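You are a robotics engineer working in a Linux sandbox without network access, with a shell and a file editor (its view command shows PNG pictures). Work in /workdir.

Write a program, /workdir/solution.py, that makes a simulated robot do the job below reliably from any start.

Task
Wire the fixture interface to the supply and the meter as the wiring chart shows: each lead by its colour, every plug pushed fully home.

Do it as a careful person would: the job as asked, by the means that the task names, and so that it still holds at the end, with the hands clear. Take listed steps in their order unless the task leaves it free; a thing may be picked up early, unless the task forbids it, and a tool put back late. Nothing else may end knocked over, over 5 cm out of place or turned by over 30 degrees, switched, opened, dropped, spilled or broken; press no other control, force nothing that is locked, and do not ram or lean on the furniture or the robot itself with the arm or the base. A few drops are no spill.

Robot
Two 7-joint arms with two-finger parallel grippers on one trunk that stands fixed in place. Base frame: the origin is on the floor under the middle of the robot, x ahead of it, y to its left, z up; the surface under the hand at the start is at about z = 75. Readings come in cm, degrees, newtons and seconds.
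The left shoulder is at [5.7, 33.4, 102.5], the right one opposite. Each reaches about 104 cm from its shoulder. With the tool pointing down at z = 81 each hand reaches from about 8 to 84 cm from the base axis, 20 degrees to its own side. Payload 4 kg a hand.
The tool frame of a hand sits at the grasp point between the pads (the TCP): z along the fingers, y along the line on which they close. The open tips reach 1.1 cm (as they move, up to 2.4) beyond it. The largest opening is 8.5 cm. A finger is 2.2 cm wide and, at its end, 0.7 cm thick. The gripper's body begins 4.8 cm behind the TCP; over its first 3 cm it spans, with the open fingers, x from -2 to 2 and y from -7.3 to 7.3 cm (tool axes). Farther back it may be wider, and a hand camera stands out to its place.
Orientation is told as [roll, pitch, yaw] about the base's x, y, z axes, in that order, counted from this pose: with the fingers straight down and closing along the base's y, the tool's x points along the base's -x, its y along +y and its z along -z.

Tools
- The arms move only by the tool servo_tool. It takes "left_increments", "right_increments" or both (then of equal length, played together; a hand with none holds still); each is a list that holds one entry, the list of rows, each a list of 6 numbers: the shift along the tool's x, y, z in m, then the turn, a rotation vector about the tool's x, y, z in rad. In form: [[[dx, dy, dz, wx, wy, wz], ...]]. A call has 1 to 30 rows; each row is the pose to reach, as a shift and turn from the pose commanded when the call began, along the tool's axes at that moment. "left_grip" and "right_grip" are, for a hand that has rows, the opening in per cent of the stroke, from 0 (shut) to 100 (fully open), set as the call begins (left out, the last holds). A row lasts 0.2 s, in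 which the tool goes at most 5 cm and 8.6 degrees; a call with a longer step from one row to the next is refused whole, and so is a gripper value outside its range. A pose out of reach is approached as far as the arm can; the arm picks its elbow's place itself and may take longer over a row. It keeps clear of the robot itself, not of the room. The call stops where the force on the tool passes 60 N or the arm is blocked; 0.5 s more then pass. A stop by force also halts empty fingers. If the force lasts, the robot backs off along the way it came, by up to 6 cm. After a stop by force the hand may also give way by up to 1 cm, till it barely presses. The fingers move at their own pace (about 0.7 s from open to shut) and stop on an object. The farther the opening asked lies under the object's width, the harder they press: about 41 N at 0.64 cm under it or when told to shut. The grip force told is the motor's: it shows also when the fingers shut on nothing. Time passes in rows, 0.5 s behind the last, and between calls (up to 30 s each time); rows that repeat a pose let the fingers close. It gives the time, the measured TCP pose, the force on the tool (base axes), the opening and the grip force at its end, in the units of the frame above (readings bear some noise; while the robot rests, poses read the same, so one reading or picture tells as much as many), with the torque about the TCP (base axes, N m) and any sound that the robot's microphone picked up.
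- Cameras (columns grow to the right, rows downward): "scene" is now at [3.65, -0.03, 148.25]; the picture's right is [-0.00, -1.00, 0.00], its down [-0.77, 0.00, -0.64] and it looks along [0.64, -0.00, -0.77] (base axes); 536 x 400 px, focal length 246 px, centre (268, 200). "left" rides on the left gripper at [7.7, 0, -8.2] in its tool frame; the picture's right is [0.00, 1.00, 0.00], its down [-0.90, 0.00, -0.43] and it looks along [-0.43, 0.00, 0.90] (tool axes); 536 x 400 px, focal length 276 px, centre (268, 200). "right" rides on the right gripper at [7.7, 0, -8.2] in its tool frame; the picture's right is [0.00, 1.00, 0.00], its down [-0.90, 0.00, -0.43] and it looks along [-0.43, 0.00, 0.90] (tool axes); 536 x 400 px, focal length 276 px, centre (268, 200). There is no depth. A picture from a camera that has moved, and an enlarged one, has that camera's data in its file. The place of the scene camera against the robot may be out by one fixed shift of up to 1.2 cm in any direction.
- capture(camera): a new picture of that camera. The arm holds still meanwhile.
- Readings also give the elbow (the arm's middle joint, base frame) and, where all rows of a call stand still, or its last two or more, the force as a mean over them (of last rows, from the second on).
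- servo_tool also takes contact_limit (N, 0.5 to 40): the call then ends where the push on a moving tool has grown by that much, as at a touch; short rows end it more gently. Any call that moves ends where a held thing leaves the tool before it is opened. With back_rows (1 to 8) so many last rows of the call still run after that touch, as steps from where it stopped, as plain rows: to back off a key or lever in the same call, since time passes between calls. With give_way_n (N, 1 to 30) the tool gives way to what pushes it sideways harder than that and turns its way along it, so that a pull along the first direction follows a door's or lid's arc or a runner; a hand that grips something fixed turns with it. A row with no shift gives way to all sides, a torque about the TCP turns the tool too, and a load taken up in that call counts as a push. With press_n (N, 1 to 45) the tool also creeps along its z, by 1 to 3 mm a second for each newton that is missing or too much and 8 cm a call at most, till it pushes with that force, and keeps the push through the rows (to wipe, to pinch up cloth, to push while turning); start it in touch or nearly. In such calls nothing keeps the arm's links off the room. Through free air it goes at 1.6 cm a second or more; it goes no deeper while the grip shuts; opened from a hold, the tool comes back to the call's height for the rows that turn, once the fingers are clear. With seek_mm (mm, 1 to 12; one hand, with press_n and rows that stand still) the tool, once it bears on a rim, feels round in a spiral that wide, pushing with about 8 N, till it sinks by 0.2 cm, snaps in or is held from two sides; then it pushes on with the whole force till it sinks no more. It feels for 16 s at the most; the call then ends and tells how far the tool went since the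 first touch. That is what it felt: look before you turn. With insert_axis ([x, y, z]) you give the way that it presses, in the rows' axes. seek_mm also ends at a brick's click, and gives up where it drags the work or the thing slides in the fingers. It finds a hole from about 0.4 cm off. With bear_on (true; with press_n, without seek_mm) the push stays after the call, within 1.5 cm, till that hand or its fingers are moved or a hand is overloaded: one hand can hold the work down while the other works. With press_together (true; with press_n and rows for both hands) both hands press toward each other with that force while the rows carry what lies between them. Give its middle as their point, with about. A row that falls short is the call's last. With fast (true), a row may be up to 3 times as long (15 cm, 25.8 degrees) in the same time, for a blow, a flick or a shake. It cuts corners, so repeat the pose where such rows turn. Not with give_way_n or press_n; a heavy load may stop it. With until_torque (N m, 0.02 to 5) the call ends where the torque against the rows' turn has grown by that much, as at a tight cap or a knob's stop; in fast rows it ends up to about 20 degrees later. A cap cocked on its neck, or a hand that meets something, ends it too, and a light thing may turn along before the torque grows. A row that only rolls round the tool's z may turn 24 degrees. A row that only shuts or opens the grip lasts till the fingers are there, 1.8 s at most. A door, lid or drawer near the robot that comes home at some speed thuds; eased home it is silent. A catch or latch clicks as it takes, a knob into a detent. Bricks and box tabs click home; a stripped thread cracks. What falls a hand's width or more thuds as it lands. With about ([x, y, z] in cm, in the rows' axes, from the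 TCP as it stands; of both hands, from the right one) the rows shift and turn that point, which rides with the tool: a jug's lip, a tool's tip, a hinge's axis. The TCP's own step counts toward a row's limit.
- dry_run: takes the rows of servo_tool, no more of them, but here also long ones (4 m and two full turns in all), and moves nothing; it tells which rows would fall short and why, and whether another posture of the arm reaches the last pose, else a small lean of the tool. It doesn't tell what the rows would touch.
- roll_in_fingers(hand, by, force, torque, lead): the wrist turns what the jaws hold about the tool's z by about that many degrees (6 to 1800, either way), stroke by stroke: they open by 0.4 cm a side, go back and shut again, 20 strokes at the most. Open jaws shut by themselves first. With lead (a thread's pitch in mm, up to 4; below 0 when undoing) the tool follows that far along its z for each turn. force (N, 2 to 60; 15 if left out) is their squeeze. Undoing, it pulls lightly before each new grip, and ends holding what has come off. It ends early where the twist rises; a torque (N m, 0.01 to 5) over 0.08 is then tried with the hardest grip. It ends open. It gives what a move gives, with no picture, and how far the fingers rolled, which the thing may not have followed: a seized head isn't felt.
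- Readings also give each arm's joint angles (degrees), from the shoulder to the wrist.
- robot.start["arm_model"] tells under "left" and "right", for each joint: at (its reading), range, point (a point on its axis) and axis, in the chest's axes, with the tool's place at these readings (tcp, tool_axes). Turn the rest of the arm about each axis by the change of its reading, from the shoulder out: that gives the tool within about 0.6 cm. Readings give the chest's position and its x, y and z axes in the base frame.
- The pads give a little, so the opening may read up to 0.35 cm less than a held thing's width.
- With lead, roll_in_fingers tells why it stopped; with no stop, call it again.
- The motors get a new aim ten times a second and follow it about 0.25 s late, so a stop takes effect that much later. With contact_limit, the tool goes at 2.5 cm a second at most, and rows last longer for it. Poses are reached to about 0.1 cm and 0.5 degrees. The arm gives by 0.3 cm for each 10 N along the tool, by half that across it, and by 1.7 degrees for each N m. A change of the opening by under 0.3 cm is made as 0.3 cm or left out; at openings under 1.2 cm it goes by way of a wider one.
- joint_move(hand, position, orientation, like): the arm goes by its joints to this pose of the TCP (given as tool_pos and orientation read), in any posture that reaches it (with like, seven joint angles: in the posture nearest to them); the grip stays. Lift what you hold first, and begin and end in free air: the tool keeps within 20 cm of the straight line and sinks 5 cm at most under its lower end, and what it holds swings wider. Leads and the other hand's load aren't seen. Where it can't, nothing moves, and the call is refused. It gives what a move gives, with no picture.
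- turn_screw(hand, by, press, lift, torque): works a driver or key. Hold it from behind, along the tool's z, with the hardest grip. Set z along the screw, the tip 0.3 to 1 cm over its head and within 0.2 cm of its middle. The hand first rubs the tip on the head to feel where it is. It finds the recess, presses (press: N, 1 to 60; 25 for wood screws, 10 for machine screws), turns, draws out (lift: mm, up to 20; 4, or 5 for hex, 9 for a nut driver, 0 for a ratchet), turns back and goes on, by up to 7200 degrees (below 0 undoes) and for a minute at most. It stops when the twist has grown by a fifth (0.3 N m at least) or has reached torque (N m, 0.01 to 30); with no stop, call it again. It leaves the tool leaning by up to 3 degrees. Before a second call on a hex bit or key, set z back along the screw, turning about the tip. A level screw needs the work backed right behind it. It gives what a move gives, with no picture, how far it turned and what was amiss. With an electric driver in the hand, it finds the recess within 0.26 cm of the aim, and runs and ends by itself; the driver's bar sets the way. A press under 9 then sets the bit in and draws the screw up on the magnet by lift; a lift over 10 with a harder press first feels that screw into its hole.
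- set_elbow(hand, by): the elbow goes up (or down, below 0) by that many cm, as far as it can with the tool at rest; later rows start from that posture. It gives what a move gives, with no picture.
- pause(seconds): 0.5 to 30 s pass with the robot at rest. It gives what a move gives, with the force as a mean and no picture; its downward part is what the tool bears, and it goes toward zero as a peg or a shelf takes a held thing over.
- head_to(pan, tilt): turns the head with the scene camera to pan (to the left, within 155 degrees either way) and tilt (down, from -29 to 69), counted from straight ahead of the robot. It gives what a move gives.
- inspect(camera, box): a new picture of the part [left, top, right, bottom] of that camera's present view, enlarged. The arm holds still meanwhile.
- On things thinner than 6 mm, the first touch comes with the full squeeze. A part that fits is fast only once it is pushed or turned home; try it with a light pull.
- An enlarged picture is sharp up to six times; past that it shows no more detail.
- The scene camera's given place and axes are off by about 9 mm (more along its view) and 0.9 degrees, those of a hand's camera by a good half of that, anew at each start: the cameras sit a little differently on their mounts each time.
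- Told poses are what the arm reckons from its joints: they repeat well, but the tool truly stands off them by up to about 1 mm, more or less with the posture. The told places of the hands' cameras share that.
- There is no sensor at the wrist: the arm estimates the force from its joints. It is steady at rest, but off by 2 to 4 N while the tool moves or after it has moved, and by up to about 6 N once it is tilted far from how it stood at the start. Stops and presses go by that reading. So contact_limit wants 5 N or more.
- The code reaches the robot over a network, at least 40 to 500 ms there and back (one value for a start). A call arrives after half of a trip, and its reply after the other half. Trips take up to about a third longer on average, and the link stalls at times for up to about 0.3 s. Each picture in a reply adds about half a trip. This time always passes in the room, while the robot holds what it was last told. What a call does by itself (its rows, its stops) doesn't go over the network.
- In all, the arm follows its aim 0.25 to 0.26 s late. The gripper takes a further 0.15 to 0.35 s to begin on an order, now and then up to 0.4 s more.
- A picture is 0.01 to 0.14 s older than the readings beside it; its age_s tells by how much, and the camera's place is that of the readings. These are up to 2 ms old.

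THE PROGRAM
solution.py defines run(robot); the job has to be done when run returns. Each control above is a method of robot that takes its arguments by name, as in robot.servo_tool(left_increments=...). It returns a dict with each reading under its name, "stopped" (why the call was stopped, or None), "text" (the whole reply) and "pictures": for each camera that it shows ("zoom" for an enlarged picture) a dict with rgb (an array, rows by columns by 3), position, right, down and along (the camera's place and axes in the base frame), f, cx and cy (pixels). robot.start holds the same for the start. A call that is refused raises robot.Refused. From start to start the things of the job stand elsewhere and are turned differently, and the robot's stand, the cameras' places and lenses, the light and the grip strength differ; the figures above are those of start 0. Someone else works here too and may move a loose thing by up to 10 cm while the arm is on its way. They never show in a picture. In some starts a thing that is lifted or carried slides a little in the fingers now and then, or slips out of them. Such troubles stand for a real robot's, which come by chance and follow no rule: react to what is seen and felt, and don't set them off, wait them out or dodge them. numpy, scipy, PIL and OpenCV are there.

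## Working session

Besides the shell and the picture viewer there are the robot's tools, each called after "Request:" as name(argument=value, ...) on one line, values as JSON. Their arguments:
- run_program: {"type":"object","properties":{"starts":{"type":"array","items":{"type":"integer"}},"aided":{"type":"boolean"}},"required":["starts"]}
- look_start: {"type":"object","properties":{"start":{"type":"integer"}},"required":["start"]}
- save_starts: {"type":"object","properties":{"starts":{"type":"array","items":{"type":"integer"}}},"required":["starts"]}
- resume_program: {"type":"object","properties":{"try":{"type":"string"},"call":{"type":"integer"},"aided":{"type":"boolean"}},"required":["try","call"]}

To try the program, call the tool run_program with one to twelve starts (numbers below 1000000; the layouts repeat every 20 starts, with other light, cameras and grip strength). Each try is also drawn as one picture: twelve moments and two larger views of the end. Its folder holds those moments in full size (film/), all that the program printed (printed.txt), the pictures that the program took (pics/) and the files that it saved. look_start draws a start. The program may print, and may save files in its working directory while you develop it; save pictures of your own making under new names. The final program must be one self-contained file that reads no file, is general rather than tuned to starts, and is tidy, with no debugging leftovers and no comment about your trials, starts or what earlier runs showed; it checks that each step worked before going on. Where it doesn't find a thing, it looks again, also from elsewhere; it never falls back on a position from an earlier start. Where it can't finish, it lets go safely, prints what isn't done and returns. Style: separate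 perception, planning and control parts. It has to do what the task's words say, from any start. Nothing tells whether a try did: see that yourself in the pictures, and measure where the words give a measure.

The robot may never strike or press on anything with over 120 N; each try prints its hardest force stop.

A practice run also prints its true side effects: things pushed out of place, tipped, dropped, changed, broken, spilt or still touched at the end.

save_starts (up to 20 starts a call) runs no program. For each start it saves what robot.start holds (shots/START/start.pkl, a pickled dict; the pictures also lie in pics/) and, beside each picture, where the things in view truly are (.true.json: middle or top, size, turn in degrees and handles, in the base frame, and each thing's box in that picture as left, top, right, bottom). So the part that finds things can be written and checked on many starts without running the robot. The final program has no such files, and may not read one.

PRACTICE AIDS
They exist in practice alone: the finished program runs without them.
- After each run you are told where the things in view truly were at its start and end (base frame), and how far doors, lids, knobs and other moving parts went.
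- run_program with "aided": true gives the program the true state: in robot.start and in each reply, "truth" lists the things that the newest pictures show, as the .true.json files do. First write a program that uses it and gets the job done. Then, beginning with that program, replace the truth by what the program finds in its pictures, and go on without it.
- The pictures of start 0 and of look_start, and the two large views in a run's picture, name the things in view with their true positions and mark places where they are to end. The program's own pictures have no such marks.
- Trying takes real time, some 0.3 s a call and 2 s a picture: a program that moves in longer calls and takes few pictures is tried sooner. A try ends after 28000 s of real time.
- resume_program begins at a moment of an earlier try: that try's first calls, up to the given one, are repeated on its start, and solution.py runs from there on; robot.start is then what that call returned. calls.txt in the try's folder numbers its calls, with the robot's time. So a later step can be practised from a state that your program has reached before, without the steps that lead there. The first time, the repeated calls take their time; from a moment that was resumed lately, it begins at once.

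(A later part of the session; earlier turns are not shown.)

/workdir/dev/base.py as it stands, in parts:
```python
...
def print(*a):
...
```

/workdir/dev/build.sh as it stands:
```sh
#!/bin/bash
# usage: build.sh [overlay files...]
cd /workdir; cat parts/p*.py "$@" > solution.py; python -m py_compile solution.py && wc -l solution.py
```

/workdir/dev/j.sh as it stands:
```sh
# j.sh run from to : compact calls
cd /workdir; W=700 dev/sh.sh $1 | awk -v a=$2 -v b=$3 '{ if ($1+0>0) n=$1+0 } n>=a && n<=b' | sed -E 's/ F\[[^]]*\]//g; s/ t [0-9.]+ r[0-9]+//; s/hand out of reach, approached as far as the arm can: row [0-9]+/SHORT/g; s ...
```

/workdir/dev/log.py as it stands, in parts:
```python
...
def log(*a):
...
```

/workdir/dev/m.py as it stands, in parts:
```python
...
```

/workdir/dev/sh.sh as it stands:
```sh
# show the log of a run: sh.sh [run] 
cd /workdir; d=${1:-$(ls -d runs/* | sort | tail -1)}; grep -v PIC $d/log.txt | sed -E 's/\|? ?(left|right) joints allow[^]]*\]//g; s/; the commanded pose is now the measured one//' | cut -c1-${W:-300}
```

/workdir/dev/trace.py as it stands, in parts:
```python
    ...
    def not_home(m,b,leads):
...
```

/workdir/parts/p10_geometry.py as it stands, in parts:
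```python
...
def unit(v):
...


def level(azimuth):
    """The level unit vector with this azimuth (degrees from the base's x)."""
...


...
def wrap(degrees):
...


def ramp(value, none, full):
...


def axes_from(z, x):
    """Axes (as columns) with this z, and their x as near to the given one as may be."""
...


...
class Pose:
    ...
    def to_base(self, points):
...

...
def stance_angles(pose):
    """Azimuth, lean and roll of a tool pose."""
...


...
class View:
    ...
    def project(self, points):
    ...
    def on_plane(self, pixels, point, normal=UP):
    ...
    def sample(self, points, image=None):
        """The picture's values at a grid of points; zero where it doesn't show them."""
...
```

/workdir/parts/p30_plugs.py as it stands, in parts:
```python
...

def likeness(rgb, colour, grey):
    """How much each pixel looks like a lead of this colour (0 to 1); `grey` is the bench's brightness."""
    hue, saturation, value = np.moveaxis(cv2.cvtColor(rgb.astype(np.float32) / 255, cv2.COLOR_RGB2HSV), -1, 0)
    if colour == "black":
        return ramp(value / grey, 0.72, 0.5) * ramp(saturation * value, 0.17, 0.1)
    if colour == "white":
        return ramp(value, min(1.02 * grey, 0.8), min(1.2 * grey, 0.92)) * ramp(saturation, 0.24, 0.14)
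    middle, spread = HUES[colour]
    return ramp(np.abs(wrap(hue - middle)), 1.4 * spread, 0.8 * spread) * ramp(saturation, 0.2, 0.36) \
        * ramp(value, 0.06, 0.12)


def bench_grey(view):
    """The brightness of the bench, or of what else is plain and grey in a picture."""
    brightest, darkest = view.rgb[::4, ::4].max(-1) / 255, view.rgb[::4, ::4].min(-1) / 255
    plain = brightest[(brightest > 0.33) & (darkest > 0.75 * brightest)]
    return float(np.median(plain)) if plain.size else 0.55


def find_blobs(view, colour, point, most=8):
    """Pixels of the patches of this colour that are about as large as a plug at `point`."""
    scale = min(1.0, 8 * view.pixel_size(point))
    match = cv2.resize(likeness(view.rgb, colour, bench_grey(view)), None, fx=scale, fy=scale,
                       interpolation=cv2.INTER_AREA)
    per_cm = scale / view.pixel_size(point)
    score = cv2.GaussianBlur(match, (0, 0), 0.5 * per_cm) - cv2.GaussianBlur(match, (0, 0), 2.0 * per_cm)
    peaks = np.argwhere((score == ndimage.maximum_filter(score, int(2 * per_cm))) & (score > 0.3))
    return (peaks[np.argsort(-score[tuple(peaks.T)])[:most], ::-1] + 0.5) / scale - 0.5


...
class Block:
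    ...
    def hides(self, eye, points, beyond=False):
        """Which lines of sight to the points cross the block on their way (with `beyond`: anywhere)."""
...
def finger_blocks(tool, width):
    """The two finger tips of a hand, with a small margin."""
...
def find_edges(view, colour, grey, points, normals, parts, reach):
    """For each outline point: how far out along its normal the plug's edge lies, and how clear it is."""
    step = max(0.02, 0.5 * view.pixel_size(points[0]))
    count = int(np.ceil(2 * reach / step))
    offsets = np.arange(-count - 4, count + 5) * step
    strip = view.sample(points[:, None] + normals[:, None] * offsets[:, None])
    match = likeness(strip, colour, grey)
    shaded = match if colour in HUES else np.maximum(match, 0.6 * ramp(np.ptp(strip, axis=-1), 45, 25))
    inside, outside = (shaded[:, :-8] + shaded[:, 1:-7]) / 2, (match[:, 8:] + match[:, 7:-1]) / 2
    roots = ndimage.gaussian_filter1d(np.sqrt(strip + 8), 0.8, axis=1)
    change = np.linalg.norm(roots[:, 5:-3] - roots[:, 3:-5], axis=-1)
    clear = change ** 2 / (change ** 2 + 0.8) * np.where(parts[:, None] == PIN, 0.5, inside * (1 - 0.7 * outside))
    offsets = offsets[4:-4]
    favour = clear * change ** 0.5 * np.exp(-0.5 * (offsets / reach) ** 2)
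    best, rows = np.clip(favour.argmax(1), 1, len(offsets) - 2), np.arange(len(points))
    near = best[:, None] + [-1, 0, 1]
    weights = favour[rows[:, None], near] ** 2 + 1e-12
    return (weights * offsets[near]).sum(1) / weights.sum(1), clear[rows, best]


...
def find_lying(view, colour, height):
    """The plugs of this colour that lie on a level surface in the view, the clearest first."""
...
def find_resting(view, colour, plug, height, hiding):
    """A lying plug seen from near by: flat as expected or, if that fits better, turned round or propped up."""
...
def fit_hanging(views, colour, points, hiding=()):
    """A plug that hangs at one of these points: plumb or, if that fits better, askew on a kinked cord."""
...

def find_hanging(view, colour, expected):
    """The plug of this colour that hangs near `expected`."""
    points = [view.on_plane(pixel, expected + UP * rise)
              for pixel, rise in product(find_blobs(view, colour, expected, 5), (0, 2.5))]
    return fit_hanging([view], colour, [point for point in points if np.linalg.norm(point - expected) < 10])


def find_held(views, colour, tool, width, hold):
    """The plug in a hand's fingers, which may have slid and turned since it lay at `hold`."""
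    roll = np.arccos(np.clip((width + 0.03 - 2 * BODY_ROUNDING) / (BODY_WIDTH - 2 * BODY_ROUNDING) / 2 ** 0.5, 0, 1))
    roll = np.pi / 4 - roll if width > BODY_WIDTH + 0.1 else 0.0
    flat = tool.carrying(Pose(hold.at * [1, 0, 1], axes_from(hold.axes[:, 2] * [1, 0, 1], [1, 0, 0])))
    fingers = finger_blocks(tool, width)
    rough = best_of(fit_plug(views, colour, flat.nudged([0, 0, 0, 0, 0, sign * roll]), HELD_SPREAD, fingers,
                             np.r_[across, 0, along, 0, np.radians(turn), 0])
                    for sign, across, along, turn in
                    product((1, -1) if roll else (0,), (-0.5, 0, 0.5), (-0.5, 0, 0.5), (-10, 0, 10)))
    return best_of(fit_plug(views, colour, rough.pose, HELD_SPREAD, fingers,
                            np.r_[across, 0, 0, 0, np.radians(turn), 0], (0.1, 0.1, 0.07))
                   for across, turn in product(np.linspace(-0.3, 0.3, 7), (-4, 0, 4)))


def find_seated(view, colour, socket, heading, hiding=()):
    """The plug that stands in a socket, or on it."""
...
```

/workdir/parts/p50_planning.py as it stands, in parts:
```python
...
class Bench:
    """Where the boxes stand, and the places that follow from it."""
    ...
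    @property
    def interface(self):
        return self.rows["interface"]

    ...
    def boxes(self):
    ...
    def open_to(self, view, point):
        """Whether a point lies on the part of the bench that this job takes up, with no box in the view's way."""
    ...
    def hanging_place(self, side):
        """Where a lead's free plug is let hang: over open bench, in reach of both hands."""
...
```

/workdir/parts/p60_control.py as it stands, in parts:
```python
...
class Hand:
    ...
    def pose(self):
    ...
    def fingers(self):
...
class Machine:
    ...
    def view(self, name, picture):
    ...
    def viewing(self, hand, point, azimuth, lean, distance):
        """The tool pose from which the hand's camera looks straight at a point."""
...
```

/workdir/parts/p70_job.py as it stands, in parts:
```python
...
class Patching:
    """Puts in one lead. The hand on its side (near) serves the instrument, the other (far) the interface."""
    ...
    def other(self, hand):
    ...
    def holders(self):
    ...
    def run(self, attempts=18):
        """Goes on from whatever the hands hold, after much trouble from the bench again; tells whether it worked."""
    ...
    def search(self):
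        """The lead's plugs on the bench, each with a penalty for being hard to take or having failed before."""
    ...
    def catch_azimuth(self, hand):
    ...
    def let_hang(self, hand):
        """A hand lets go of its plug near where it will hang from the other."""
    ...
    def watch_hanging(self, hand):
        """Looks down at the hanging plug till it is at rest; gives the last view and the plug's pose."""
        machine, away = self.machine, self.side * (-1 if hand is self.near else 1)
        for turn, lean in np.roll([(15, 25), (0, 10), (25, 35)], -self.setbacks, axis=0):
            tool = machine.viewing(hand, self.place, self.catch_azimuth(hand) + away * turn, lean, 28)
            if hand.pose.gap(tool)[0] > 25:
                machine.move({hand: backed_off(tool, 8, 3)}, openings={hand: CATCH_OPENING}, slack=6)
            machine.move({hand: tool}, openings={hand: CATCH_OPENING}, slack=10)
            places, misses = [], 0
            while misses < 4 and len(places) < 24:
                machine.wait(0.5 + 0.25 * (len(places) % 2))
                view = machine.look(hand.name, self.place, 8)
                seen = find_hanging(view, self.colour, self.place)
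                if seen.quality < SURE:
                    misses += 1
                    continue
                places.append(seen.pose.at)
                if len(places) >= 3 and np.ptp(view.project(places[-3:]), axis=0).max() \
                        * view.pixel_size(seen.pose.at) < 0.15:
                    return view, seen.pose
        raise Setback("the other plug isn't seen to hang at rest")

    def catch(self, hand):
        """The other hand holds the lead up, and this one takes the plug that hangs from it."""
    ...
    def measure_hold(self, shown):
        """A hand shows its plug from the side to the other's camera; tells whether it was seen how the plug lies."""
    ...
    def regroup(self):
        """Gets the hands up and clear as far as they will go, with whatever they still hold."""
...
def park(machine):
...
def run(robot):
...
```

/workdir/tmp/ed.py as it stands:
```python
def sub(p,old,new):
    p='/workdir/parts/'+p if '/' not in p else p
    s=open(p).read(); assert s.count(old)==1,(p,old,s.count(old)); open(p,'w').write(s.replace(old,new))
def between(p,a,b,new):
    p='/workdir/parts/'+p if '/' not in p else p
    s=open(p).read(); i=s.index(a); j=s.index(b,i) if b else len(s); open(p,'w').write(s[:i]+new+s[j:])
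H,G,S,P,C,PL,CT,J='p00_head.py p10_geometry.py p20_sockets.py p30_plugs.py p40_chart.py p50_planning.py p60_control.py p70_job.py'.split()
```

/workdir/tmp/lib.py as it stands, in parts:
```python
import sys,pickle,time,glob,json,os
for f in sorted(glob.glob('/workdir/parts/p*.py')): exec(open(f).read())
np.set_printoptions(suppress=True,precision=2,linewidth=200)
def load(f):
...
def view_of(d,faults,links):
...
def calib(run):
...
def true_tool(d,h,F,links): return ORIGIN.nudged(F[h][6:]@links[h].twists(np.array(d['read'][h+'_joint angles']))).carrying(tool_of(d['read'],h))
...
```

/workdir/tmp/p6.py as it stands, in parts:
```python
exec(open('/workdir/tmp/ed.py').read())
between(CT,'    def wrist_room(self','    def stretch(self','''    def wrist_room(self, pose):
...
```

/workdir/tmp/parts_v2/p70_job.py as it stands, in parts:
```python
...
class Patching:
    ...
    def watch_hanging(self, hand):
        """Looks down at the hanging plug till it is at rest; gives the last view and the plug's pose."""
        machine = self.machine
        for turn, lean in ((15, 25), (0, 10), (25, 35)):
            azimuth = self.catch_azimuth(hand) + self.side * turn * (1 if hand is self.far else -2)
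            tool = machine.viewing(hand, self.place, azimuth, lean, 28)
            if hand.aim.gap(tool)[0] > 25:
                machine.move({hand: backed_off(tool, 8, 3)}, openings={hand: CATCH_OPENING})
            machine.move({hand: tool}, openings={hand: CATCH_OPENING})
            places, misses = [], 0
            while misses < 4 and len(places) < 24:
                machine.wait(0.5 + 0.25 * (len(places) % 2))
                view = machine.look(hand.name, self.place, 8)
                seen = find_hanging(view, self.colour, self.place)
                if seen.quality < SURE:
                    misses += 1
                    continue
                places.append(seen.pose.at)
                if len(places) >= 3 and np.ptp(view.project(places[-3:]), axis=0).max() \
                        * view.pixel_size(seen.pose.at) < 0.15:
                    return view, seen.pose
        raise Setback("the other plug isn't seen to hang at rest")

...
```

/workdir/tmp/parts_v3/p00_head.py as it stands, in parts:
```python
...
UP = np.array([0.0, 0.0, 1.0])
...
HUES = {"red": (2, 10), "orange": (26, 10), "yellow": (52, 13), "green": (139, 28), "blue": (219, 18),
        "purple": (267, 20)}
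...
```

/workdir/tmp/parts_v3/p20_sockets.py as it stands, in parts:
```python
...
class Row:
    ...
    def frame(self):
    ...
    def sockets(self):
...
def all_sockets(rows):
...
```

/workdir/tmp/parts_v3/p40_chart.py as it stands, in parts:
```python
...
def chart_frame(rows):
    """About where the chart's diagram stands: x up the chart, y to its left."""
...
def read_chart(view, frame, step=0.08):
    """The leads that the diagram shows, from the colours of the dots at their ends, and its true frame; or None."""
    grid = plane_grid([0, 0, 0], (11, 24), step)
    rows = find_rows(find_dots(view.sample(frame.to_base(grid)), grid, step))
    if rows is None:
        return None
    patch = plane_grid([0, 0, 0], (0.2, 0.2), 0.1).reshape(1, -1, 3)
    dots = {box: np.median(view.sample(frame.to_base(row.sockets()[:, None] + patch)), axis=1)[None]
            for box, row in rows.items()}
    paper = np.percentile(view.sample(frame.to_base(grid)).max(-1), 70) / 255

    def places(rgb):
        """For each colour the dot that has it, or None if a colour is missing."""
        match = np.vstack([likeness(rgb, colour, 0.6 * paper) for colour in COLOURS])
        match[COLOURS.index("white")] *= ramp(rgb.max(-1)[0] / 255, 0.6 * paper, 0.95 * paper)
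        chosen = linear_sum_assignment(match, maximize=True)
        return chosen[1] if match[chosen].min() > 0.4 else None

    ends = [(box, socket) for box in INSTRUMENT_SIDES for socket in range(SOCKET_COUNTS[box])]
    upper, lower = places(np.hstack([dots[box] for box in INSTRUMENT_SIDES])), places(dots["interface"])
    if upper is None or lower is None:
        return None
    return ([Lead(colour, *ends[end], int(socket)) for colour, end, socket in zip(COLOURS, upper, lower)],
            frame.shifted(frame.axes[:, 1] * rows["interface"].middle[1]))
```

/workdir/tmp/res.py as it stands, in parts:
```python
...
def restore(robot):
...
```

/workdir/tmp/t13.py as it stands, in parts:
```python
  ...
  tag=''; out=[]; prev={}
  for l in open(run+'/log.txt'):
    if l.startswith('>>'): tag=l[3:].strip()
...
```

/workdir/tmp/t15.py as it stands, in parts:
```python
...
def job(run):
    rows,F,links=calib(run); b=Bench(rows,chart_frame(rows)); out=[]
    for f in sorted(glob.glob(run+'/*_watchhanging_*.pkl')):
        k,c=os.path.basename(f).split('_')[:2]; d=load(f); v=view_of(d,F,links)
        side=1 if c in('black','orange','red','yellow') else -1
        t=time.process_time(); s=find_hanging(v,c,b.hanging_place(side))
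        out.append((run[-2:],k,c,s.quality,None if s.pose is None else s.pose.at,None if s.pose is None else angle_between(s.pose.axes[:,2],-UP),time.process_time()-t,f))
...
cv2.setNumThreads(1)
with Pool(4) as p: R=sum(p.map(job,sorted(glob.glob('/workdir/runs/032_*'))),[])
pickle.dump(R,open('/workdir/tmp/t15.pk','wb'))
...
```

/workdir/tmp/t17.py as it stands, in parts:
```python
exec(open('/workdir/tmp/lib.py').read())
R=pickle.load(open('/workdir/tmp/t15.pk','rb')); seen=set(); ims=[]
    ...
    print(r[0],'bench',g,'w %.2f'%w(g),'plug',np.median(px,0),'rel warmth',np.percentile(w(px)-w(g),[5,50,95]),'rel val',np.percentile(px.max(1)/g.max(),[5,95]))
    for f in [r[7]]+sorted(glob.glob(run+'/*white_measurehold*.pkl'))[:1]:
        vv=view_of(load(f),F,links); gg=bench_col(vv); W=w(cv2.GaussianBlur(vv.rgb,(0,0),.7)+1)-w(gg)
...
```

View /workdir/tmp/a.png

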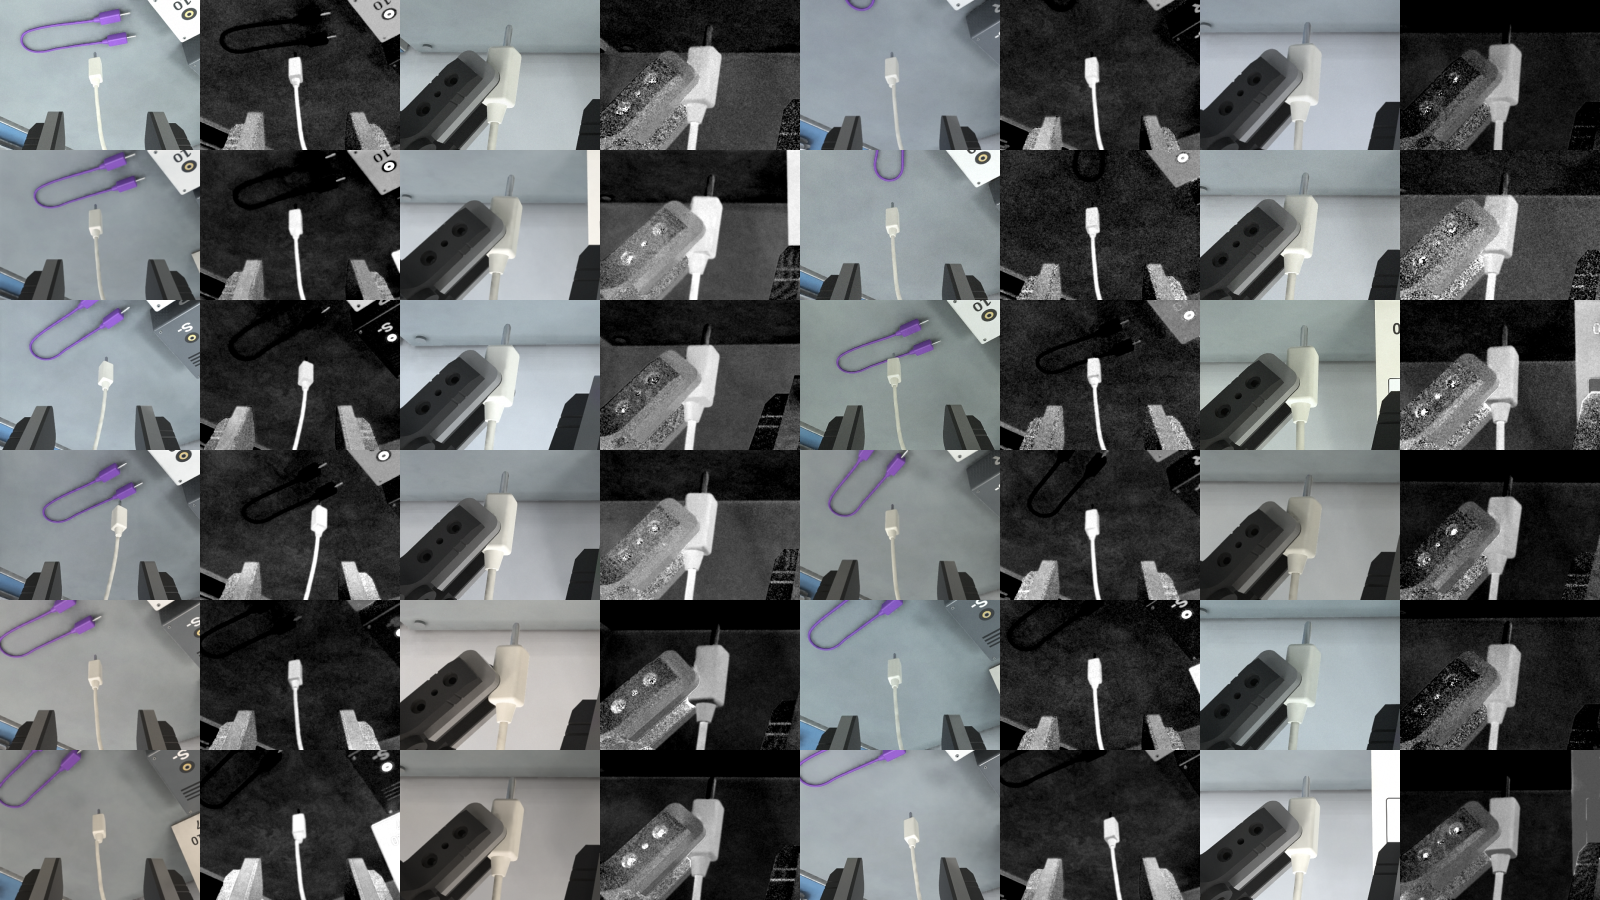

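```bash
cd /workdir && rm -rf tmp/parts_v4 && cp -r parts tmp/parts_v4 && cat > tmp/p7.py <<'E'
exec(open('/workdir/tmp/ed.py').read())
between(P,'def likeness(','def find_blobs(','''def likeness(rgb, colour, grey):
    """How much each pixel looks like a lead of this colour (0 to 1), in a picture that shows the bench as `grey`."""
    hue, saturation, value = np.moveaxis(cv2.cvtColor(rgb.astype(np.float32) / 255, cv2.COLOR_RGB2HSV), -1, 0)
    light = grey.max() / 255
    if colour == "black":
        return ramp(value / light, 0.72, 0.5) * ramp(saturation * value, 0.17, 0.1)
    if colour == "white":
        lit = ramp(value, min(1.02 * light, 0.8), min(1.2 * light, 0.92))
        warmth = rgb[..., 0] / (rgb[..., 2] + 0.1) * grey[2] / grey[0]
        shaded = ramp(warmth, 1.04, 1.09) * ramp(value / light, 0.65, 0.85)
        return np.maximum(lit, shaded) * ramp(saturation, 0.26, 0.17)
    middle, spread = HUES[colour]
    return ramp(np.abs(wrap(hue - middle)), 1.4 * spread, 0.8 * spread) * ramp(saturation, 0.2, 0.36) \\
        * ramp(value, 0.06, 0.12)


def bench_grey(view):
    """The colour of the bench, or of what else is plain and grey in a picture."""
    pixels = view.rgb[::4, ::4].reshape(-1, 3)
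    plain = pixels[(pixels.max(1) > 84) & (pixels.min(1) > 0.75 * pixels.max(1))]
    return np.median(plain, axis=0) if plain.size else np.full(3, 140.0)


''')
sub(P,'''    change = np.linalg.norm(roots[:, 5:-3] - roots[:, 3:-5], axis=-1)
''','''    jump = roots[:, 5:-3] - roots[:, 3:-5]
    change = np.hypot(np.linalg.norm(jump, axis=-1), (colour == "white") * 1.5 * (jump[..., 0] - jump[..., 2]))
''')
sub(C,'''    paper = np.percentile(view.sample(frame.to_base(grid)).max(-1), 70) / 255
''','''    paper = np.percentile(view.sample(frame.to_base(grid)), 70, axis=(0, 1))
''')
sub(C,'ramp(rgb.max(-1)[0] / 255, 0.6 * paper, 0.95 * paper)','ramp(rgb.max(-1)[0] / paper.max(), 0.6, 0.95)')
between(P,'def find_hanging(','def find_held(','''def find_hanging(view, colour, expected, boxes):
    """The plug of this colour that hangs near `expected`, seen against the open bench."""
    points = [view.on_plane(pixel, expected + UP * rise)
              for pixel, rise in product(find_blobs(view, colour, expected, 5), (0, 2.5))]
    return fit_hanging([view], colour, [point for point in points if np.linalg.norm(point - expected) < 10
                                        and not any(box.hides(view.at, point, True) for box in boxes)])


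''')
sub(J,'find_hanging(view, self.colour, self.place)','find_hanging(view, self.colour, self.place, self.bench.boxes())')
E
python tmp/p7.py; cat > tmp/t18.py <<'E'
import sys
src=open('/workdir/tmp/lib.py').read()
if sys.argv[1]=='old': src=src.replace('/workdir/parts/','/workdir/tmp/parts_v4/')
exec(src); import re
COL=sys.argv[2]
def job(run):
    rows,F,links=calib(run); b=Bench(rows,chart_frame(rows)); out=[]; L=open(run+'/log.txt').read().split('\n')
    side=1 if COL in('black','orange','red','yellow') else -1
    fs=sorted(glob.glob(run+f'/*_{COL}_*.pkl'),key=lambda f:int(os.path.basename(f).split('_')[0])); n=0
    for i,f in enumerate(fs):
        k,c,stage=os.path.basename(f).split('_')[:3]; d=load(f); v=view_of(d,F,links); cam=d['camera']
        nxt=L[[j for j,l in enumerate(L) if l.startswith(f'{int(k)} PIC')][0]+1]
        m=re.search(r'\[([^]]*)\] tilt (\S+) az (\S+)',nxt); at=m and np.array(m[1].split(),float)
        fing=cam!='scene' and finger_blocks(true_tool(d,cam,F,links),d['read'][cam+'_width'])
        if stage=='search': r=[s for s in find_lying(v,c,b.height) if b.open_to(v,s.pose.at)][:3]
        elif stage=='pickup' and m: r=[find_resting(v,c,Pose(at+[.3,.2,0],axes_from(level(float(m[3])+4),UP)),b.height,fing)]
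        elif stage=='watchhanging':
            n+=1
            if n>4 and n%6: continue
            r=[find_hanging(v,c,b.hanging_place(side),*([b.boxes()] if sys.argv[1]=='new' else []))]; last=(v,r[0])
        elif stage=='catch':
            va=view_of(load(fs[i-1]),F,links); p=find_hanging(va,c,b.hanging_place(side),*([b.boxes()] if sys.argv[1]=='new' else [])).pose
            if p is None: continue
            r=[fit_hanging([va,v],c,p.at+np.outer(np.linspace(-2.4,2.4,7),unit(p.at-va.at)),fing)]
        elif stage=='measurehold' and m:
            r=[find_held([view_of(load(fs[i-1]),F,links),v],c,true_tool(d,cam,F,links),d['read'][cam+'_width'],Pose(*d['extra']['holds'][cam]))]
        elif stage=='seeprotrusion' and m:
            S=all_sockets(rows); r=[find_seated(v,c,S[np.argmin(np.linalg.norm(S-at,axis=1))],stance_angles(true_tool(d,cam,F,links))[0],fing)]
        else: continue
        out.append(((run[-2:],k,stage),[(s.quality,s.pose) for s in r]))
    for f in sorted(glob.glob(run+'/*_final_scene.pkl')):
        v=view_of(load(f),F,links)
        for box,k in dict(white=(('meter',2),('interface',9)),black=(('supply',3),('interface',1)))[COL]:
            so=rows[box].sockets()[k]
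            if np.linalg.norm(v.project(rows[box].middle+UP)-v.centre*0-v.size/2)<25:
                s=find_seated(v,COL,so,rows[box].heading); out.append(((run[-2:],os.path.basename(f)[:3]+box,'final'),[(s.quality,s.pose)]))
    return [(k,[(q,p and p.at,p and p.axes) for q,p in r]) for k,r in out]
cv2.setNumThreads(1)
pickle.dump(dict(sum(map(job,sorted(glob.glob('/workdir/runs/032_*'))),[])),open(f'/workdir/tmp/t18{sys.argv[1]}.pk','wb'))
E
cat > tmp/t19.py <<'E'
import pickle,numpy as np,collections
np.set_printoptions(suppress=True,precision=2,linewidth=200)
A,B=(pickle.load(open(f'/workdir/tmp/t18{x}.pk','rb')) for x in('old','new')); S=collections.defaultdict(list)
for k in A:
    if k not in B: print('missing',k); continue
    a,b=A[k],B[k]
    if k[2]=='search': print(k,np.array([x[0] for x in a]),np.array([x[0] for x in b])); continue
    a,b=a[0],b[0]
    d=9 if a[1] is None or b[1] is None else np.linalg.norm(a[1]-b[1]); S[k[2]].append((a[0],b[0],d))
    if d>(.08 if k[2] in('measurehold','seeprotrusion') else .3) or b[0]<.6: print(k,'%.2f %.2f'%(a[0],b[0]),a[1],b[1],*['%.0f'%np.degrees(np.arccos(-x[2][2,2])) for x in(a,b) if x[1] is not None])
for s,v in S.items(): v=np.array(v); print(s,len(v),'old',np.percentile(v[:,0],[0,10,50]),'new',np.percentile(v[:,1],[0,10,50]),'shift',np.median(v[:,2]).round(3))
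E
export OMP_NUM_THREADS=1; python tmp/t18.py old white & python tmp/t18.py new white; wait; python tmp/t19.py
```

```text
('20', '347', 'search') [0.99 0.99 0.06] [ 1.    0.99 -0.  ]
('20', '390', 'seeprotrusion') 0.59 0.59 [ 59.46 -11.32  81.17] [ 59.46 -11.32  81.16] 1 1
('20', '454interface', 'final') 0.48 0.50 [ 59.46 -11.31  81.1 ] [ 59.46 -11.31  81.11] 3 3
('21', '352', 'search') [1.   0.99 0.36] [0.99 0.99 0.25]
('21', '371', 'watchhanging') 0.94 0.99 [ 50.87 -21.06  85.85] [ 51.15 -21.32  85.52] 4 2
('21', '396', 'seeprotrusion') 0.58 0.57 [ 49.48 -11.3   81.16] [ 49.48 -11.29  81.18] 0 1
('21', '459interface', 'final') 0.52 0.54 [ 49.48 -11.32  81.11] [ 49.47 -11.34  81.05] 1 2
('22', '338', 'search') [0.98 0.96 0.59] [0.98 0.97 0.49]
('22', '364', 'watchhanging') 0.71 0.88 [ 53.7  -21.73  85.87] [ 54.95 -31.33  85.63] 16 2
('22', '416', 'seeprotrusion') 0.58 0.58 [ 59.55 -21.35  81.15] [ 59.55 -21.34  81.15] 1 1
('22', '471interface', 'final') 0.50 0.52 [ 59.56 -21.31  81.15] [ 59.56 -21.31  81.15] 0 0
('23', '410', 'search') [ 0.98  0.98 -0.  ] [ 0.98  0.98 -0.  ]
('23', '452', 'seeprotrusion') 0.59 0.59 [ 54.47 -21.35  81.17] [ 54.47 -21.35  81.17] 1 1
('23', '506interface', 'final') 0.57 0.58 [ 54.47 -21.35  81.15] [ 54.47 -21.35  81.15] 1 1
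('24', '393', 'search') [0.98 0.96 0.01] [0.99 0.96 0.  ]
('24', '488interface', 'final') 0.56 0.56 [ 49.53 -16.4   81.09] [ 49.53 -16.4   81.07] 1 1
('27', '453', 'search') [0.99 0.99 0.06] [0.99 0.99 0.01]
('27', '548interface', 'final') 0.37 0.39 [ 59.5  -26.27  81.14] [ 59.5  -26.28  81.17] 1 0
('32', '618', 'search') [ 0.99  0.98 -0.  ] [0.99 0.98 0.  ]
('32', '665', 'seeprotrusion') 0.57 0.58 [ 54.4  -21.35  81.15] [ 54.4  -21.35  81.17] 1 0
('32', '722interface', 'final') 0.55 0.55 [ 54.41 -21.36  81.11] [ 54.41 -21.36  81.12] 0 0
('33', '343', 'search') [ 0.98  0.96 -0.  ] [0.98 0.97 0.05]
('33', '360', 'watchhanging') 0.81 0.92 [ 51.4  -31.29  85.79] [ 51.03 -30.94  86.22] 2 4
('33', '383', 'catch') 0.78 0.97 [ 50.87 -30.79  86.4 ] [ 51.4  -31.28  85.79] 5 1
('33', '401', 'watchhanging') 0.91 0.98 [ 51.04 -30.94  86.19] [ 51.37 -31.25  85.8 ] 4 2
('34', '340', 'search') [0.98 0.98 0.33] [0.98 0.98 0.13]
('34', '360', 'watchhanging') 0.72 0.85 [ 51.42 -26.41  85.8 ] [ 51.06 -26.07  86.21] 2 4
('34', '377', 'catch') 0.59 0.86 [ 49.79 -24.89  87.53] [ 51.47 -26.43  85.77] 3 1
('34', '413', 'watchhanging') 0.87 0.95 [ 51.02 -26.02  86.25] [ 51.38 -26.36  85.83] 5 2
('34', '416', 'catch') 0.81 0.96 [ 49.15 -24.36  88.  ] [ 51.41 -26.37  85.81] 33 2
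('34', '452', 'search') [ 0.28  0.   -0.  ] [ 0.14  0.   -0.  ]
('34', '453', 'search') [0.94 0.9  0.57] [0.94 0.91 0.57]
('34', '502', 'search') [0.35 0.01 0.  ] [ 0.13 -0.    0.  ]
('34', '503', 'search') [0.92 0.74 0.55] [0.91 0.67 0.55]
('34', '529', 'catch') 0.81 0.63 [ 52.85 -25.49  86.43] [ 52.71 -25.78  86.38] 43 41
('34', '551', 'watchhanging') 0.72 0.56 [ 53.92 -26.38  85.32] [ 52.2  -25.34  86.88] 40 39
('34', '585', 'watchhanging') 0.73 0.64 [ 53.9  -26.3   85.35] [ 52.23 -25.36  86.87] 40 40
('34', '607', 'search') [ 0.92  0.31 -0.  ] [ 0.91  0.13 -0.  ]
('34', '608', 'search') [0.94 0.89 0.57] [0.93 0.9  0.57]
('34', '629', 'search') [ 0.95  0.32 -0.  ] [0.95 0.14 0.  ]
('34', '630', 'search') [0.94 0.78 0.56] [0.94 0.81 0.57]
('34', '657', 'watchhanging') 0.54 0.68 [ 54.58 -33.09  85.76] [ 50.34 -28.31  88.91] 38 18
('34', '660', 'catch') 0.58 0.72 [ 55.62 -33.98  84.82] [ 49.76 -27.64  89.53] 52 21
('34', '678', 'catch') 0.77 0.69 [ 54.51 -33.14  85.82] [ 49.77 -27.64  89.5 ] 56 22
('34', '693', 'watchhanging') 0.64 0.77 [ 54.96 -33.17  85.51] [ 50.04 -27.97  89.28] 53 26
('34', '696', 'catch') 0.75 0.83 [ 54.3  -32.89  86.01] [ 50.21 -28.16  89.04] 56 17
('34', '717', 'watchhanging') 0.60 0.64 [ 54.74 -32.83  85.73] [ 50.28 -28.22  88.97] 53 18
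('34', '729', 'watchhanging') 0.59 0.61 [ 54.71 -32.78  85.76] [ 50.33 -28.28  88.93] 53 18
('34', '734', 'catch') 0.75 0.63 [ 54.26 -32.83  86.04] [ 49.96 -27.86  89.3 ] 56 18
('34', '751', 'search') [ 0.95  0.29 -0.  ] [0.95 0.36 0.12]
('34', '752', 'search') [0.93 0.86 0.57] [0.93 0.86 0.57]
('34', '778', 'watchhanging') 0.49 0.70 [ 56.41 -33.29  87.58] [ 51.69 -28.62  90.11] 53 10
('34', '790', 'watchhanging') 0.60 0.71 [ 56.3  -33.2   87.63] [ 51.72 -28.66  90.07] 56 10
('34', '802', 'watchhanging') 0.55 0.70 [ 52.99 -29.94  89.28] [ 51.7  -28.63  90.11] 10 10
('34', '826', 'catch') 0.57 0.75 [ 52.49 -29.43  89.55] [ 51.33 -28.25  90.4 ] 10 11
('34', '836', 'watchhanging') 0.57 0.70 [ 53.07 -30.01  89.18] [ 51.73 -28.65  90.06] 11 10
('34', '860', 'watchhanging') 0.54 0.69 [ 52.99 -29.95  89.25] [ 51.7  -28.65  90.08] 11 10
('34', '943interface', 'final') 0.28 0.28 [ 49.45 -16.32  79.72] [ 49.45 -16.32  79.74] 0 0
('34', '945meter', 'final') 0.40 0.42 [ 59.09 -12.99  82.32] [ 59.08 -13.01  82.3 ] 1 0
('35', '398', 'search') [0.98 0.97 0.34] [0.98 0.98 0.17]
('35', '442', 'seeprotrusion') 0.59 0.59 [ 44.41 -11.33  81.26] [ 44.41 -11.33  81.26] 1 1
('35', '498interface', 'final') 0.59 0.60 [ 44.42 -11.32  81.2 ] [ 44.42 -11.32  81.2 ] 0 0
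('36', '340', 'search') [0.98 0.98 0.63] [0.98 0.98 0.48]
('37', '339', 'search') [1.   0.99 0.13] [1.   0.99 0.21]
('37', '360', 'search') [0.11 0.   0.  ] [ 0.22  0.   -0.  ]
('37', '361', 'search') [0.93 0.93 0.55] [0.93 0.93 0.55]
('37', '374', 'search') [0.18 0.   0.  ] [ 0.21  0.   -0.  ]
('37', '375', 'search') [0.93 0.93 0.55] [0.93 0.92 0.56]
('37', '401', 'watchhanging') 0.90 0.98 [ 53.14 -35.34  86.36] [ 52.77 -35.07  86.72] 0 3
('37', '469', 'search') [0.17 0.  ] [ 0.21 -0.    0.  ]
('37', '470', 'search') [0.91 0.58 0.55] [0.92 0.58 0.55]
('37', '569interface', 'final') 0.56 0.56 [ 49.5 -26.3  81.2] [ 49.5 -26.3  81.2] 0 0
pickup 38 old [0.61 0.84 0.88] new [0.61 0.84 0.88] shift 0.003
watchhanging 67 old [0.49 0.6  0.88] new [0.56 0.69 0.97] shift 0.059
catch 32 old [0.57 0.61 0.75] new [0.63 0.72 0.89] shift 0.052
measurehold 24 old [0.67 0.7  0.81] new [0.69 0.78 0.84] shift 0.009
seeprotrusion 22 old [0.56 0.58 0.67] new [0.57 0.58 0.69] shift 0.006
final 24 old [0.28 0.43 0.66] new [0.28 0.44 0.66] shift 0.005
```

```bash
cd /workdir && python dev/mkres.py runs/032_start24 75 76 && cat > dev/e9.py <<'E'
def dev_run(robot):
    m,b,leads=restore(robot); p=Patching(m,b,leads['black'],[])
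    def both():
        for h in p.hands: p.measure_hold(h)
    for step in (both,lambda:p.let_hang(p.near),lambda:p.catch(p.near),both,lambda:p.let_hang(p.far),lambda:p.catch(p.far),both,p.lay_down):
        try: step()
        except Setback as e: log('STEP FAILED',e); p.regroup()
    log('RESULT',p.run(6)); park(m)
    log('NOTHOME',not_home(m,b,[leads['black']]))
E
dev/build.sh dev/log.py tmp/res.py dev/e9.py dev/trace.py
```

```text
runs/032_start24/076_black_measurehold_right.pkl ['left', 'right']
1756 solution.py
```

Request:
resume_program(try="032_start24", call=75)

```text
start 24: the program crashed; ended at 170 s after 33 calls; force stops 0; side effects: patch black b is still touched; picture: runs/037_start24/film.png
truly, at the start (base frame, cm): yellow patch lead middle [60.5, 34.6, 75.3]; yellow patch plug middle [58.5, 25.9, 75.6], turned -179.0 degrees; yellow patch plug middle [62.7, 25.9, 75.6], turned -179.0 degrees; red patch lead middle [43.9, 30.9, 75.3]; red patch plug middle [40.0, 22.9, 75.6], turned 168.0 degrees; red patch plug middle [44.1, 22.0, 75.6], turned 168.0 degrees; orange patch lead middle [68.2, 33.0, 75.3]; orange patch plug middle [65.8, 24.4, 75.6], turned 178.0 degrees; orange patch plug middle [70.0, 24.2, 75.6], turned 178.0 degrees; black patch lead middle [50.2, 35.5, 75.3]; black patch plug middle [50.1, 26.6, 75.6], turned -167.0 degrees; black patch plug middle [54.2, 27.5, 75.6], turned -168.0 degrees; blue patch lead middle [61.4, -34.8, 75.3]; blue patch plug middle [56.7, -27.1, 75.6], turned 18.0 degrees; blue patch plug middle [60.7, -25.9, 75.6], turned 18.0 degrees; green patch lead middle [41.6, -34.8, 75.3]
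truly, at the end (base frame, cm): yellow patch lead middle [60.5, 34.6, 75.3]; yellow patch plug middle [58.5, 25.9, 75.6], turned -179.0 degrees; yellow patch plug middle [62.7, 25.9, 75.6], turned -179.0 degrees; red patch lead middle [43.9, 30.9, 75.3]; red patch plug middle [40.0, 22.9, 75.6], turned 168.0 degrees; red patch plug middle [44.1, 22.0, 75.6], turned 168.0 degrees; orange patch lead middle [68.2, 33.0, 75.3]; orange patch plug middle [65.8, 24.4, 75.6], turned 178.0 degrees; orange patch plug middle [70.0, 24.2, 75.6], turned 178.0 degrees; black patch lead middle [51.6, 23.8, 100.0]; black patch plug middle [50.8, 24.1, 85.7], turned -17.0 degrees; black patch plug middle [48.2, 21.1, 106.2], turned 130.0 degrees; blue patch lead middle [61.4, -34.8, 75.3]; blue patch plug middle [56.7, -27.1, 75.6], turned 18.0 degrees; green patch lead middle [41.6, -34.8, 75.3]; green patch plug middle [38.1, -26.6, 75.6], turned 9.0 degrees
Traceback (most recent call last):
  File "solution.py", line 1754, in run
    S['spy']=Spy(robot); (G.get('dev_run') or run0)(S['spy'])
                         ~~~~~~~~~~~~~~~~~~~~~~~~~~^^^^^^^^^^
  File "solution.py", line 1689, in dev_run
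    try: step()
         ~~~~^^
  File "solution.py", line 1687, in both
    for h in p.hands: p.measure_hold(h)
                      ~~~~~~~~~~~~~~^^^
  File "solution.py", line 1716, in w
    try: r=fn(self,*a,**k)
           ~~^^^^^^^^^^^^^
  File "solution.py", line 1443, in measure_hold
    machine.move(self.meeting(-drop if shown is self.near else drop), pace=0.7, slack=2.5)
                 ~~~~~~~~~~~~^^^^^^^^^^^^^^^^^^^^^^^^^^^^^^^^^^^^^^^
  File "solution.py", line 1436, in meeting
    return {hand: holding(hand.hold, self.azimuth(hand), point)
                  ~~~~~~~^^^^^^^^^^^^^^^^^^^^^^^^^^^^^^^^^^^^^^
  File "solution.py", line 877, in holding
    return placing(hold.to_base(part), point, azimuth, np.clip(slant_of(hold), 25, 55))
                   ^^^^^^^^^^^^
AttributeError: 'NoneType' object has no attribute 'to_base'
```

```bash
cd /workdir && W=200 dev/j.sh runs/037_start24 7 40
```

```text
7 servo  L [55.46,29.57,96.02] [0.2,-52.2,-90.1] w1.27/30 J[-12,43,19,84,-55,91,-41] R [47.18,20.52,100.39] [-0.2,-37.8,0.0] w1.33/30 J[70,41,5,65,35,61,99] 
8 servo  L [51.97,28.93,91.35] [-0.2,-44.8,-90.0] w1.27/30 J[-8,40,20,95,-52,80,-37]
9 servo  R [47.74,20.59,108.12] [0.0,-22.4,40.1] w1.27/30 J[47,37,-16,52,17,70,158]
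10 servo {'left_grip': 45.9} L [51.98,28.94,91.36] [-0.2,-44.9,-89.9] w3.87/0 J[-8,40,20,95,-52,80,-37]
11 servo  L [51.98,35.91,91.28] [-0.3,-44.9,-89.9] w3.87/0 J[-15,43,21,88,-49,86,-34]
>> black catch left
>> black hoist right 
>> black watch_hanging left
12 servo {'left_grip': 45.9} L [54.9,34.72,99.75] [0.2,-25.1,-105.0] w3.87/0 J[-1,36,25,72,-33,91,-46]
13 pause {'seconds': 0.5} 
   FIT find_hanging black q0.44 [55.73 26.47 88.45] tilt 10.3 az 1 
15 pause {'seconds': 0.5} 
   FIT find_hanging black q0.59 [44.9  21.34 88.17] tilt 30.5 az -107 
17 pause {'seconds': 0.8} 
   FIT find_hanging black q0.59 [44.87 21.28 88.12] tilt 30.2 az -106 
19 pause {'seconds': 0.5} 
   FIT find_hanging black q0.44 [55.65 26.06 88.06] tilt 9.7 az 0 
21 pause {'seconds': 0.5} 
   FIT find_hanging black q0.59 [44.88 21.29 88.14] tilt 30.2 az -105 
23 servo  L [47.12,29.7,89.42] [-0.3,-52.2,-104.6] w3.87/0 J[-12,46,17,91,-46,90,-24]
   FIT fit_hanging black q0.37 [45.87 22.94 89.7 ] tilt 16.3 az 64 
SETBACK catch the hanging plug isn't where it was seen
STEP FAILED the hanging plug isn't where it was seen
>> black regroup
25 servo {'left_grip': 45.5} L [47.13,29.7,89.44] [-0.3,-52.1,-104.6] w3.87/0 J[-12,46,17,91,-46,90,-24]
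26 servo  L [48.62,35.51,91.48] [-0.3,-52.0,-104.6] w3.87/0 J[-17,48,18,82,-43,97,-26]
27 servo  L [48.6,35.52,100.02] [-0.2,-52.0,-104.6] w3.87/0 J[-18,41,18,77,-43,106,-33]
28 servo  L [43.99,37.92,110.07] [0.1,0.2,-104.7] w3.87/0 J[12,9,24,86,-3,84,-63]
29 servo  L [43.9,38.06,109.98] [0.1,0.0,90.1] w3.87/0 J[-3,9,5,86,0,84,98]
30 joint {'hand': 'left'} L [44.02,38.02,109.98] [0.1,0.0,90.1] w3.87/0 J[-17,10,-11,85,2,84,95] 
>> black measure_hold right
```

```bash
cd /workdir && python dev/m.py tmp/a.png 3 0.9 runs/037_start24/014*.png runs/037_start24/016*.png runs/037_start24/024*.png
```

```text
(no output)
```

View /workdir/tmp/a.png

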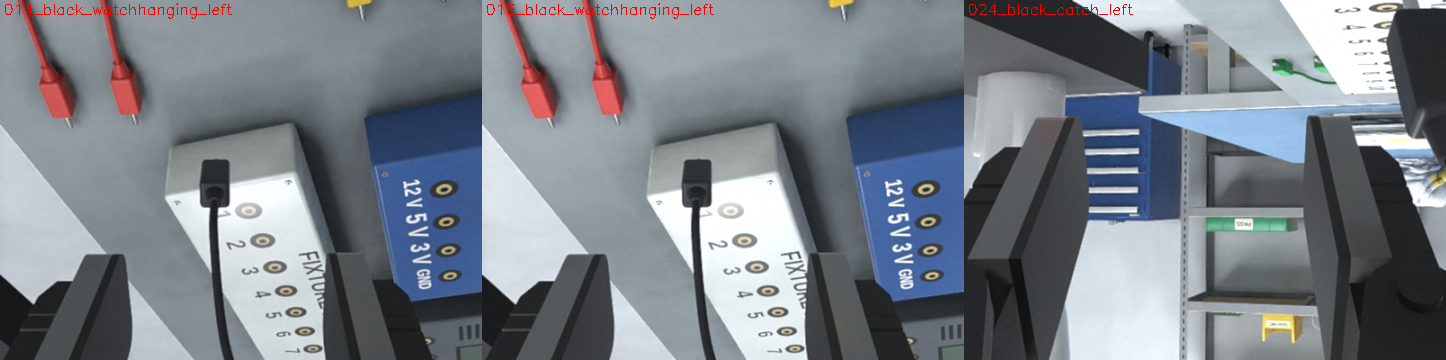

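```bash
cd /workdir && cat > tmp/p8.py <<'E'
exec(open('/workdir/tmp/ed.py').read())
between(P,'def find_hanging(','def find_held(','''def find_hanging(view, colour, expected, hiding):
    """The plug of this colour that hangs near `expected`."""
    points = [view.on_plane(pixel, expected + UP * rise)
              for pixel, rise in product(find_blobs(view, colour, expected, 5), (0, 2.5))]
    return fit_hanging([view], colour, [point for point in points if np.linalg.norm(point - expected) < 10
                                        and not any(thing.hides(view.at, point) for thing in hiding)], hiding)


''')
sub(J,'find_hanging(view, self.colour, self.place, self.bench.boxes())','find_hanging(view, self.colour, self.place, hand.fingers())')
sub(J,'''        machine, away = self.machine, self.side * (-1 if hand is self.near else 1)
        for turn, lean in np.roll([(15, 25), (0, 10), (25, 35)], -self.setbacks, axis=0):
            tool = machine.viewing(hand, self.place, self.catch_azimuth(hand) + away * turn, lean, 28)
''','''        machine = self.machine
        angles = [(-10, 8), (-25, 22), (10, 15)] if hand is self.near else [(15, 25), (0, 10), (25, 35)]
        for turn, lean in np.roll(angles, -self.setbacks, axis=0):
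            tool = machine.viewing(hand, self.place, self.catch_azimuth(hand) + self.side * turn, lean, 28)
''')
E
python tmp/p8.py; sed -i 's/\*(\[b.boxes()\] if/*([fing] if/g' tmp/t18.py; sed -i "s/p=find_hanging(va,c,b.hanging_place(side),\*(\[fing\]/p=find_hanging(va,c,b.hanging_place(side),*([()]/" tmp/t18.py; OMP_NUM_THREADS=1 python tmp/t18.py new white; python tmp/t19.py | grep -E "watch|catch" | head -50
cat > dev/e9.py <<'E'
def dev_run(robot):
    m,b,leads=restore(robot); p=Patching(m,b,leads['black'],[])
    def both():
        if len(p.holders())==2:
            for h in p.hands: p.measure_hold(h)
    def regrasp(h):
        if len(p.holders())==2: p.let_hang(h)
        p.catch(p.other(*p.holders()))
    for step in (both,lambda:regrasp(p.near),both,lambda:regrasp(p.far),both,p.lay_down):
        try: step()
        except Setback as e: log('STEP FAILED',e); p.regroup()
    log('RESULT',p.run(6)); park(m)
    log('NOTHOME',not_home(m,b,[leads['black']]))
E
dev/build.sh dev/log.py tmp/res.py dev/e9.py dev/trace.py
```

```text
('21', '371', 'watchhanging') 0.94 0.99 [ 50.87 -21.06  85.85] [ 51.15 -21.32  85.52] 4 2
('22', '364', 'watchhanging') 0.71 0.88 [ 53.7  -21.73  85.87] [ 54.95 -31.33  85.63] 16 2
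('33', '360', 'watchhanging') 0.81 0.92 [ 51.4  -31.29  85.79] [ 51.03 -30.94  86.22] 2 4
('33', '383', 'catch') 0.78 0.97 [ 50.87 -30.79  86.4 ] [ 51.4  -31.28  85.79] 5 1
('33', '401', 'watchhanging') 0.91 0.98 [ 51.04 -30.94  86.19] [ 51.37 -31.25  85.8 ] 4 2
('34', '360', 'watchhanging') 0.72 0.85 [ 51.42 -26.41  85.8 ] [ 51.06 -26.07  86.21] 2 4
('34', '377', 'catch') 0.59 0.86 [ 49.79 -24.89  87.53] [ 51.47 -26.43  85.77] 3 1
('34', '413', 'watchhanging') 0.87 0.95 [ 51.02 -26.02  86.25] [ 51.38 -26.36  85.83] 5 2
('34', '416', 'catch') 0.81 0.96 [ 49.15 -24.36  88.  ] [ 51.41 -26.37  85.81] 33 2
('34', '529', 'catch') 0.81 0.63 [ 52.85 -25.49  86.43] [ 52.71 -25.78  86.38] 43 41
('34', '551', 'watchhanging') 0.72 0.56 [ 53.92 -26.38  85.32] [ 52.2  -25.34  86.88] 40 39
('34', '585', 'watchhanging') 0.73 0.64 [ 53.9  -26.3   85.35] [ 52.23 -25.36  86.87] 40 40
('34', '657', 'watchhanging') 0.54 0.68 [ 54.58 -33.09  85.76] [ 50.34 -28.31  88.91] 38 18
('34', '660', 'catch') 0.58 0.72 [ 55.62 -33.98  84.82] [ 49.76 -27.64  89.53] 52 21
('34', '678', 'catch') 0.77 0.69 [ 54.51 -33.14  85.82] [ 49.77 -27.64  89.5 ] 56 22
('34', '693', 'watchhanging') 0.64 0.77 [ 54.96 -33.17  85.51] [ 50.04 -27.97  89.28] 53 26
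('34', '696', 'catch') 0.75 0.83 [ 54.3  -32.89  86.01] [ 50.21 -28.16  89.04] 56 17
('34', '717', 'watchhanging') 0.60 0.64 [ 54.74 -32.83  85.73] [ 50.28 -28.22  88.97] 53 18
('34', '729', 'watchhanging') 0.59 0.61 [ 54.71 -32.78  85.76] [ 50.33 -28.28  88.93] 53 18
('34', '734', 'catch') 0.75 0.63 [ 54.26 -32.83  86.04] [ 49.96 -27.86  89.3 ] 56 18
('34', '778', 'watchhanging') 0.49 0.70 [ 56.41 -33.29  87.58] [ 51.69 -28.62  90.11] 53 10
('34', '790', 'watchhanging') 0.60 0.71 [ 56.3  -33.2   87.63] [ 51.72 -28.66  90.07] 56 10
('34', '802', 'watchhanging') 0.55 0.70 [ 52.99 -29.94  89.28] [ 51.7  -28.63  90.11] 10 10
('34', '826', 'catch') 0.57 0.75 [ 52.49 -29.43  89.55] [ 51.33 -28.25  90.4 ] 10 11
('34', '836', 'watchhanging') 0.57 0.70 [ 53.07 -30.01  89.18] [ 51.73 -28.65  90.06] 11 10
('34', '860', 'watchhanging') 0.54 0.69 [ 52.99 -29.95  89.25] [ 51.7  -28.65  90.08] 11 10
('37', '401', 'watchhanging') 0.90 0.98 [ 53.14 -35.34  86.36] [ 52.77 -35.07  86.72] 0 3
watchhanging 67 old [0.49 0.6  0.88] new [0.56 0.69 0.97] shift 0.059
catch 32 old [0.57 0.61 0.75] new [0.63 0.72 0.89] shift 0.052
1761 solution.py
```

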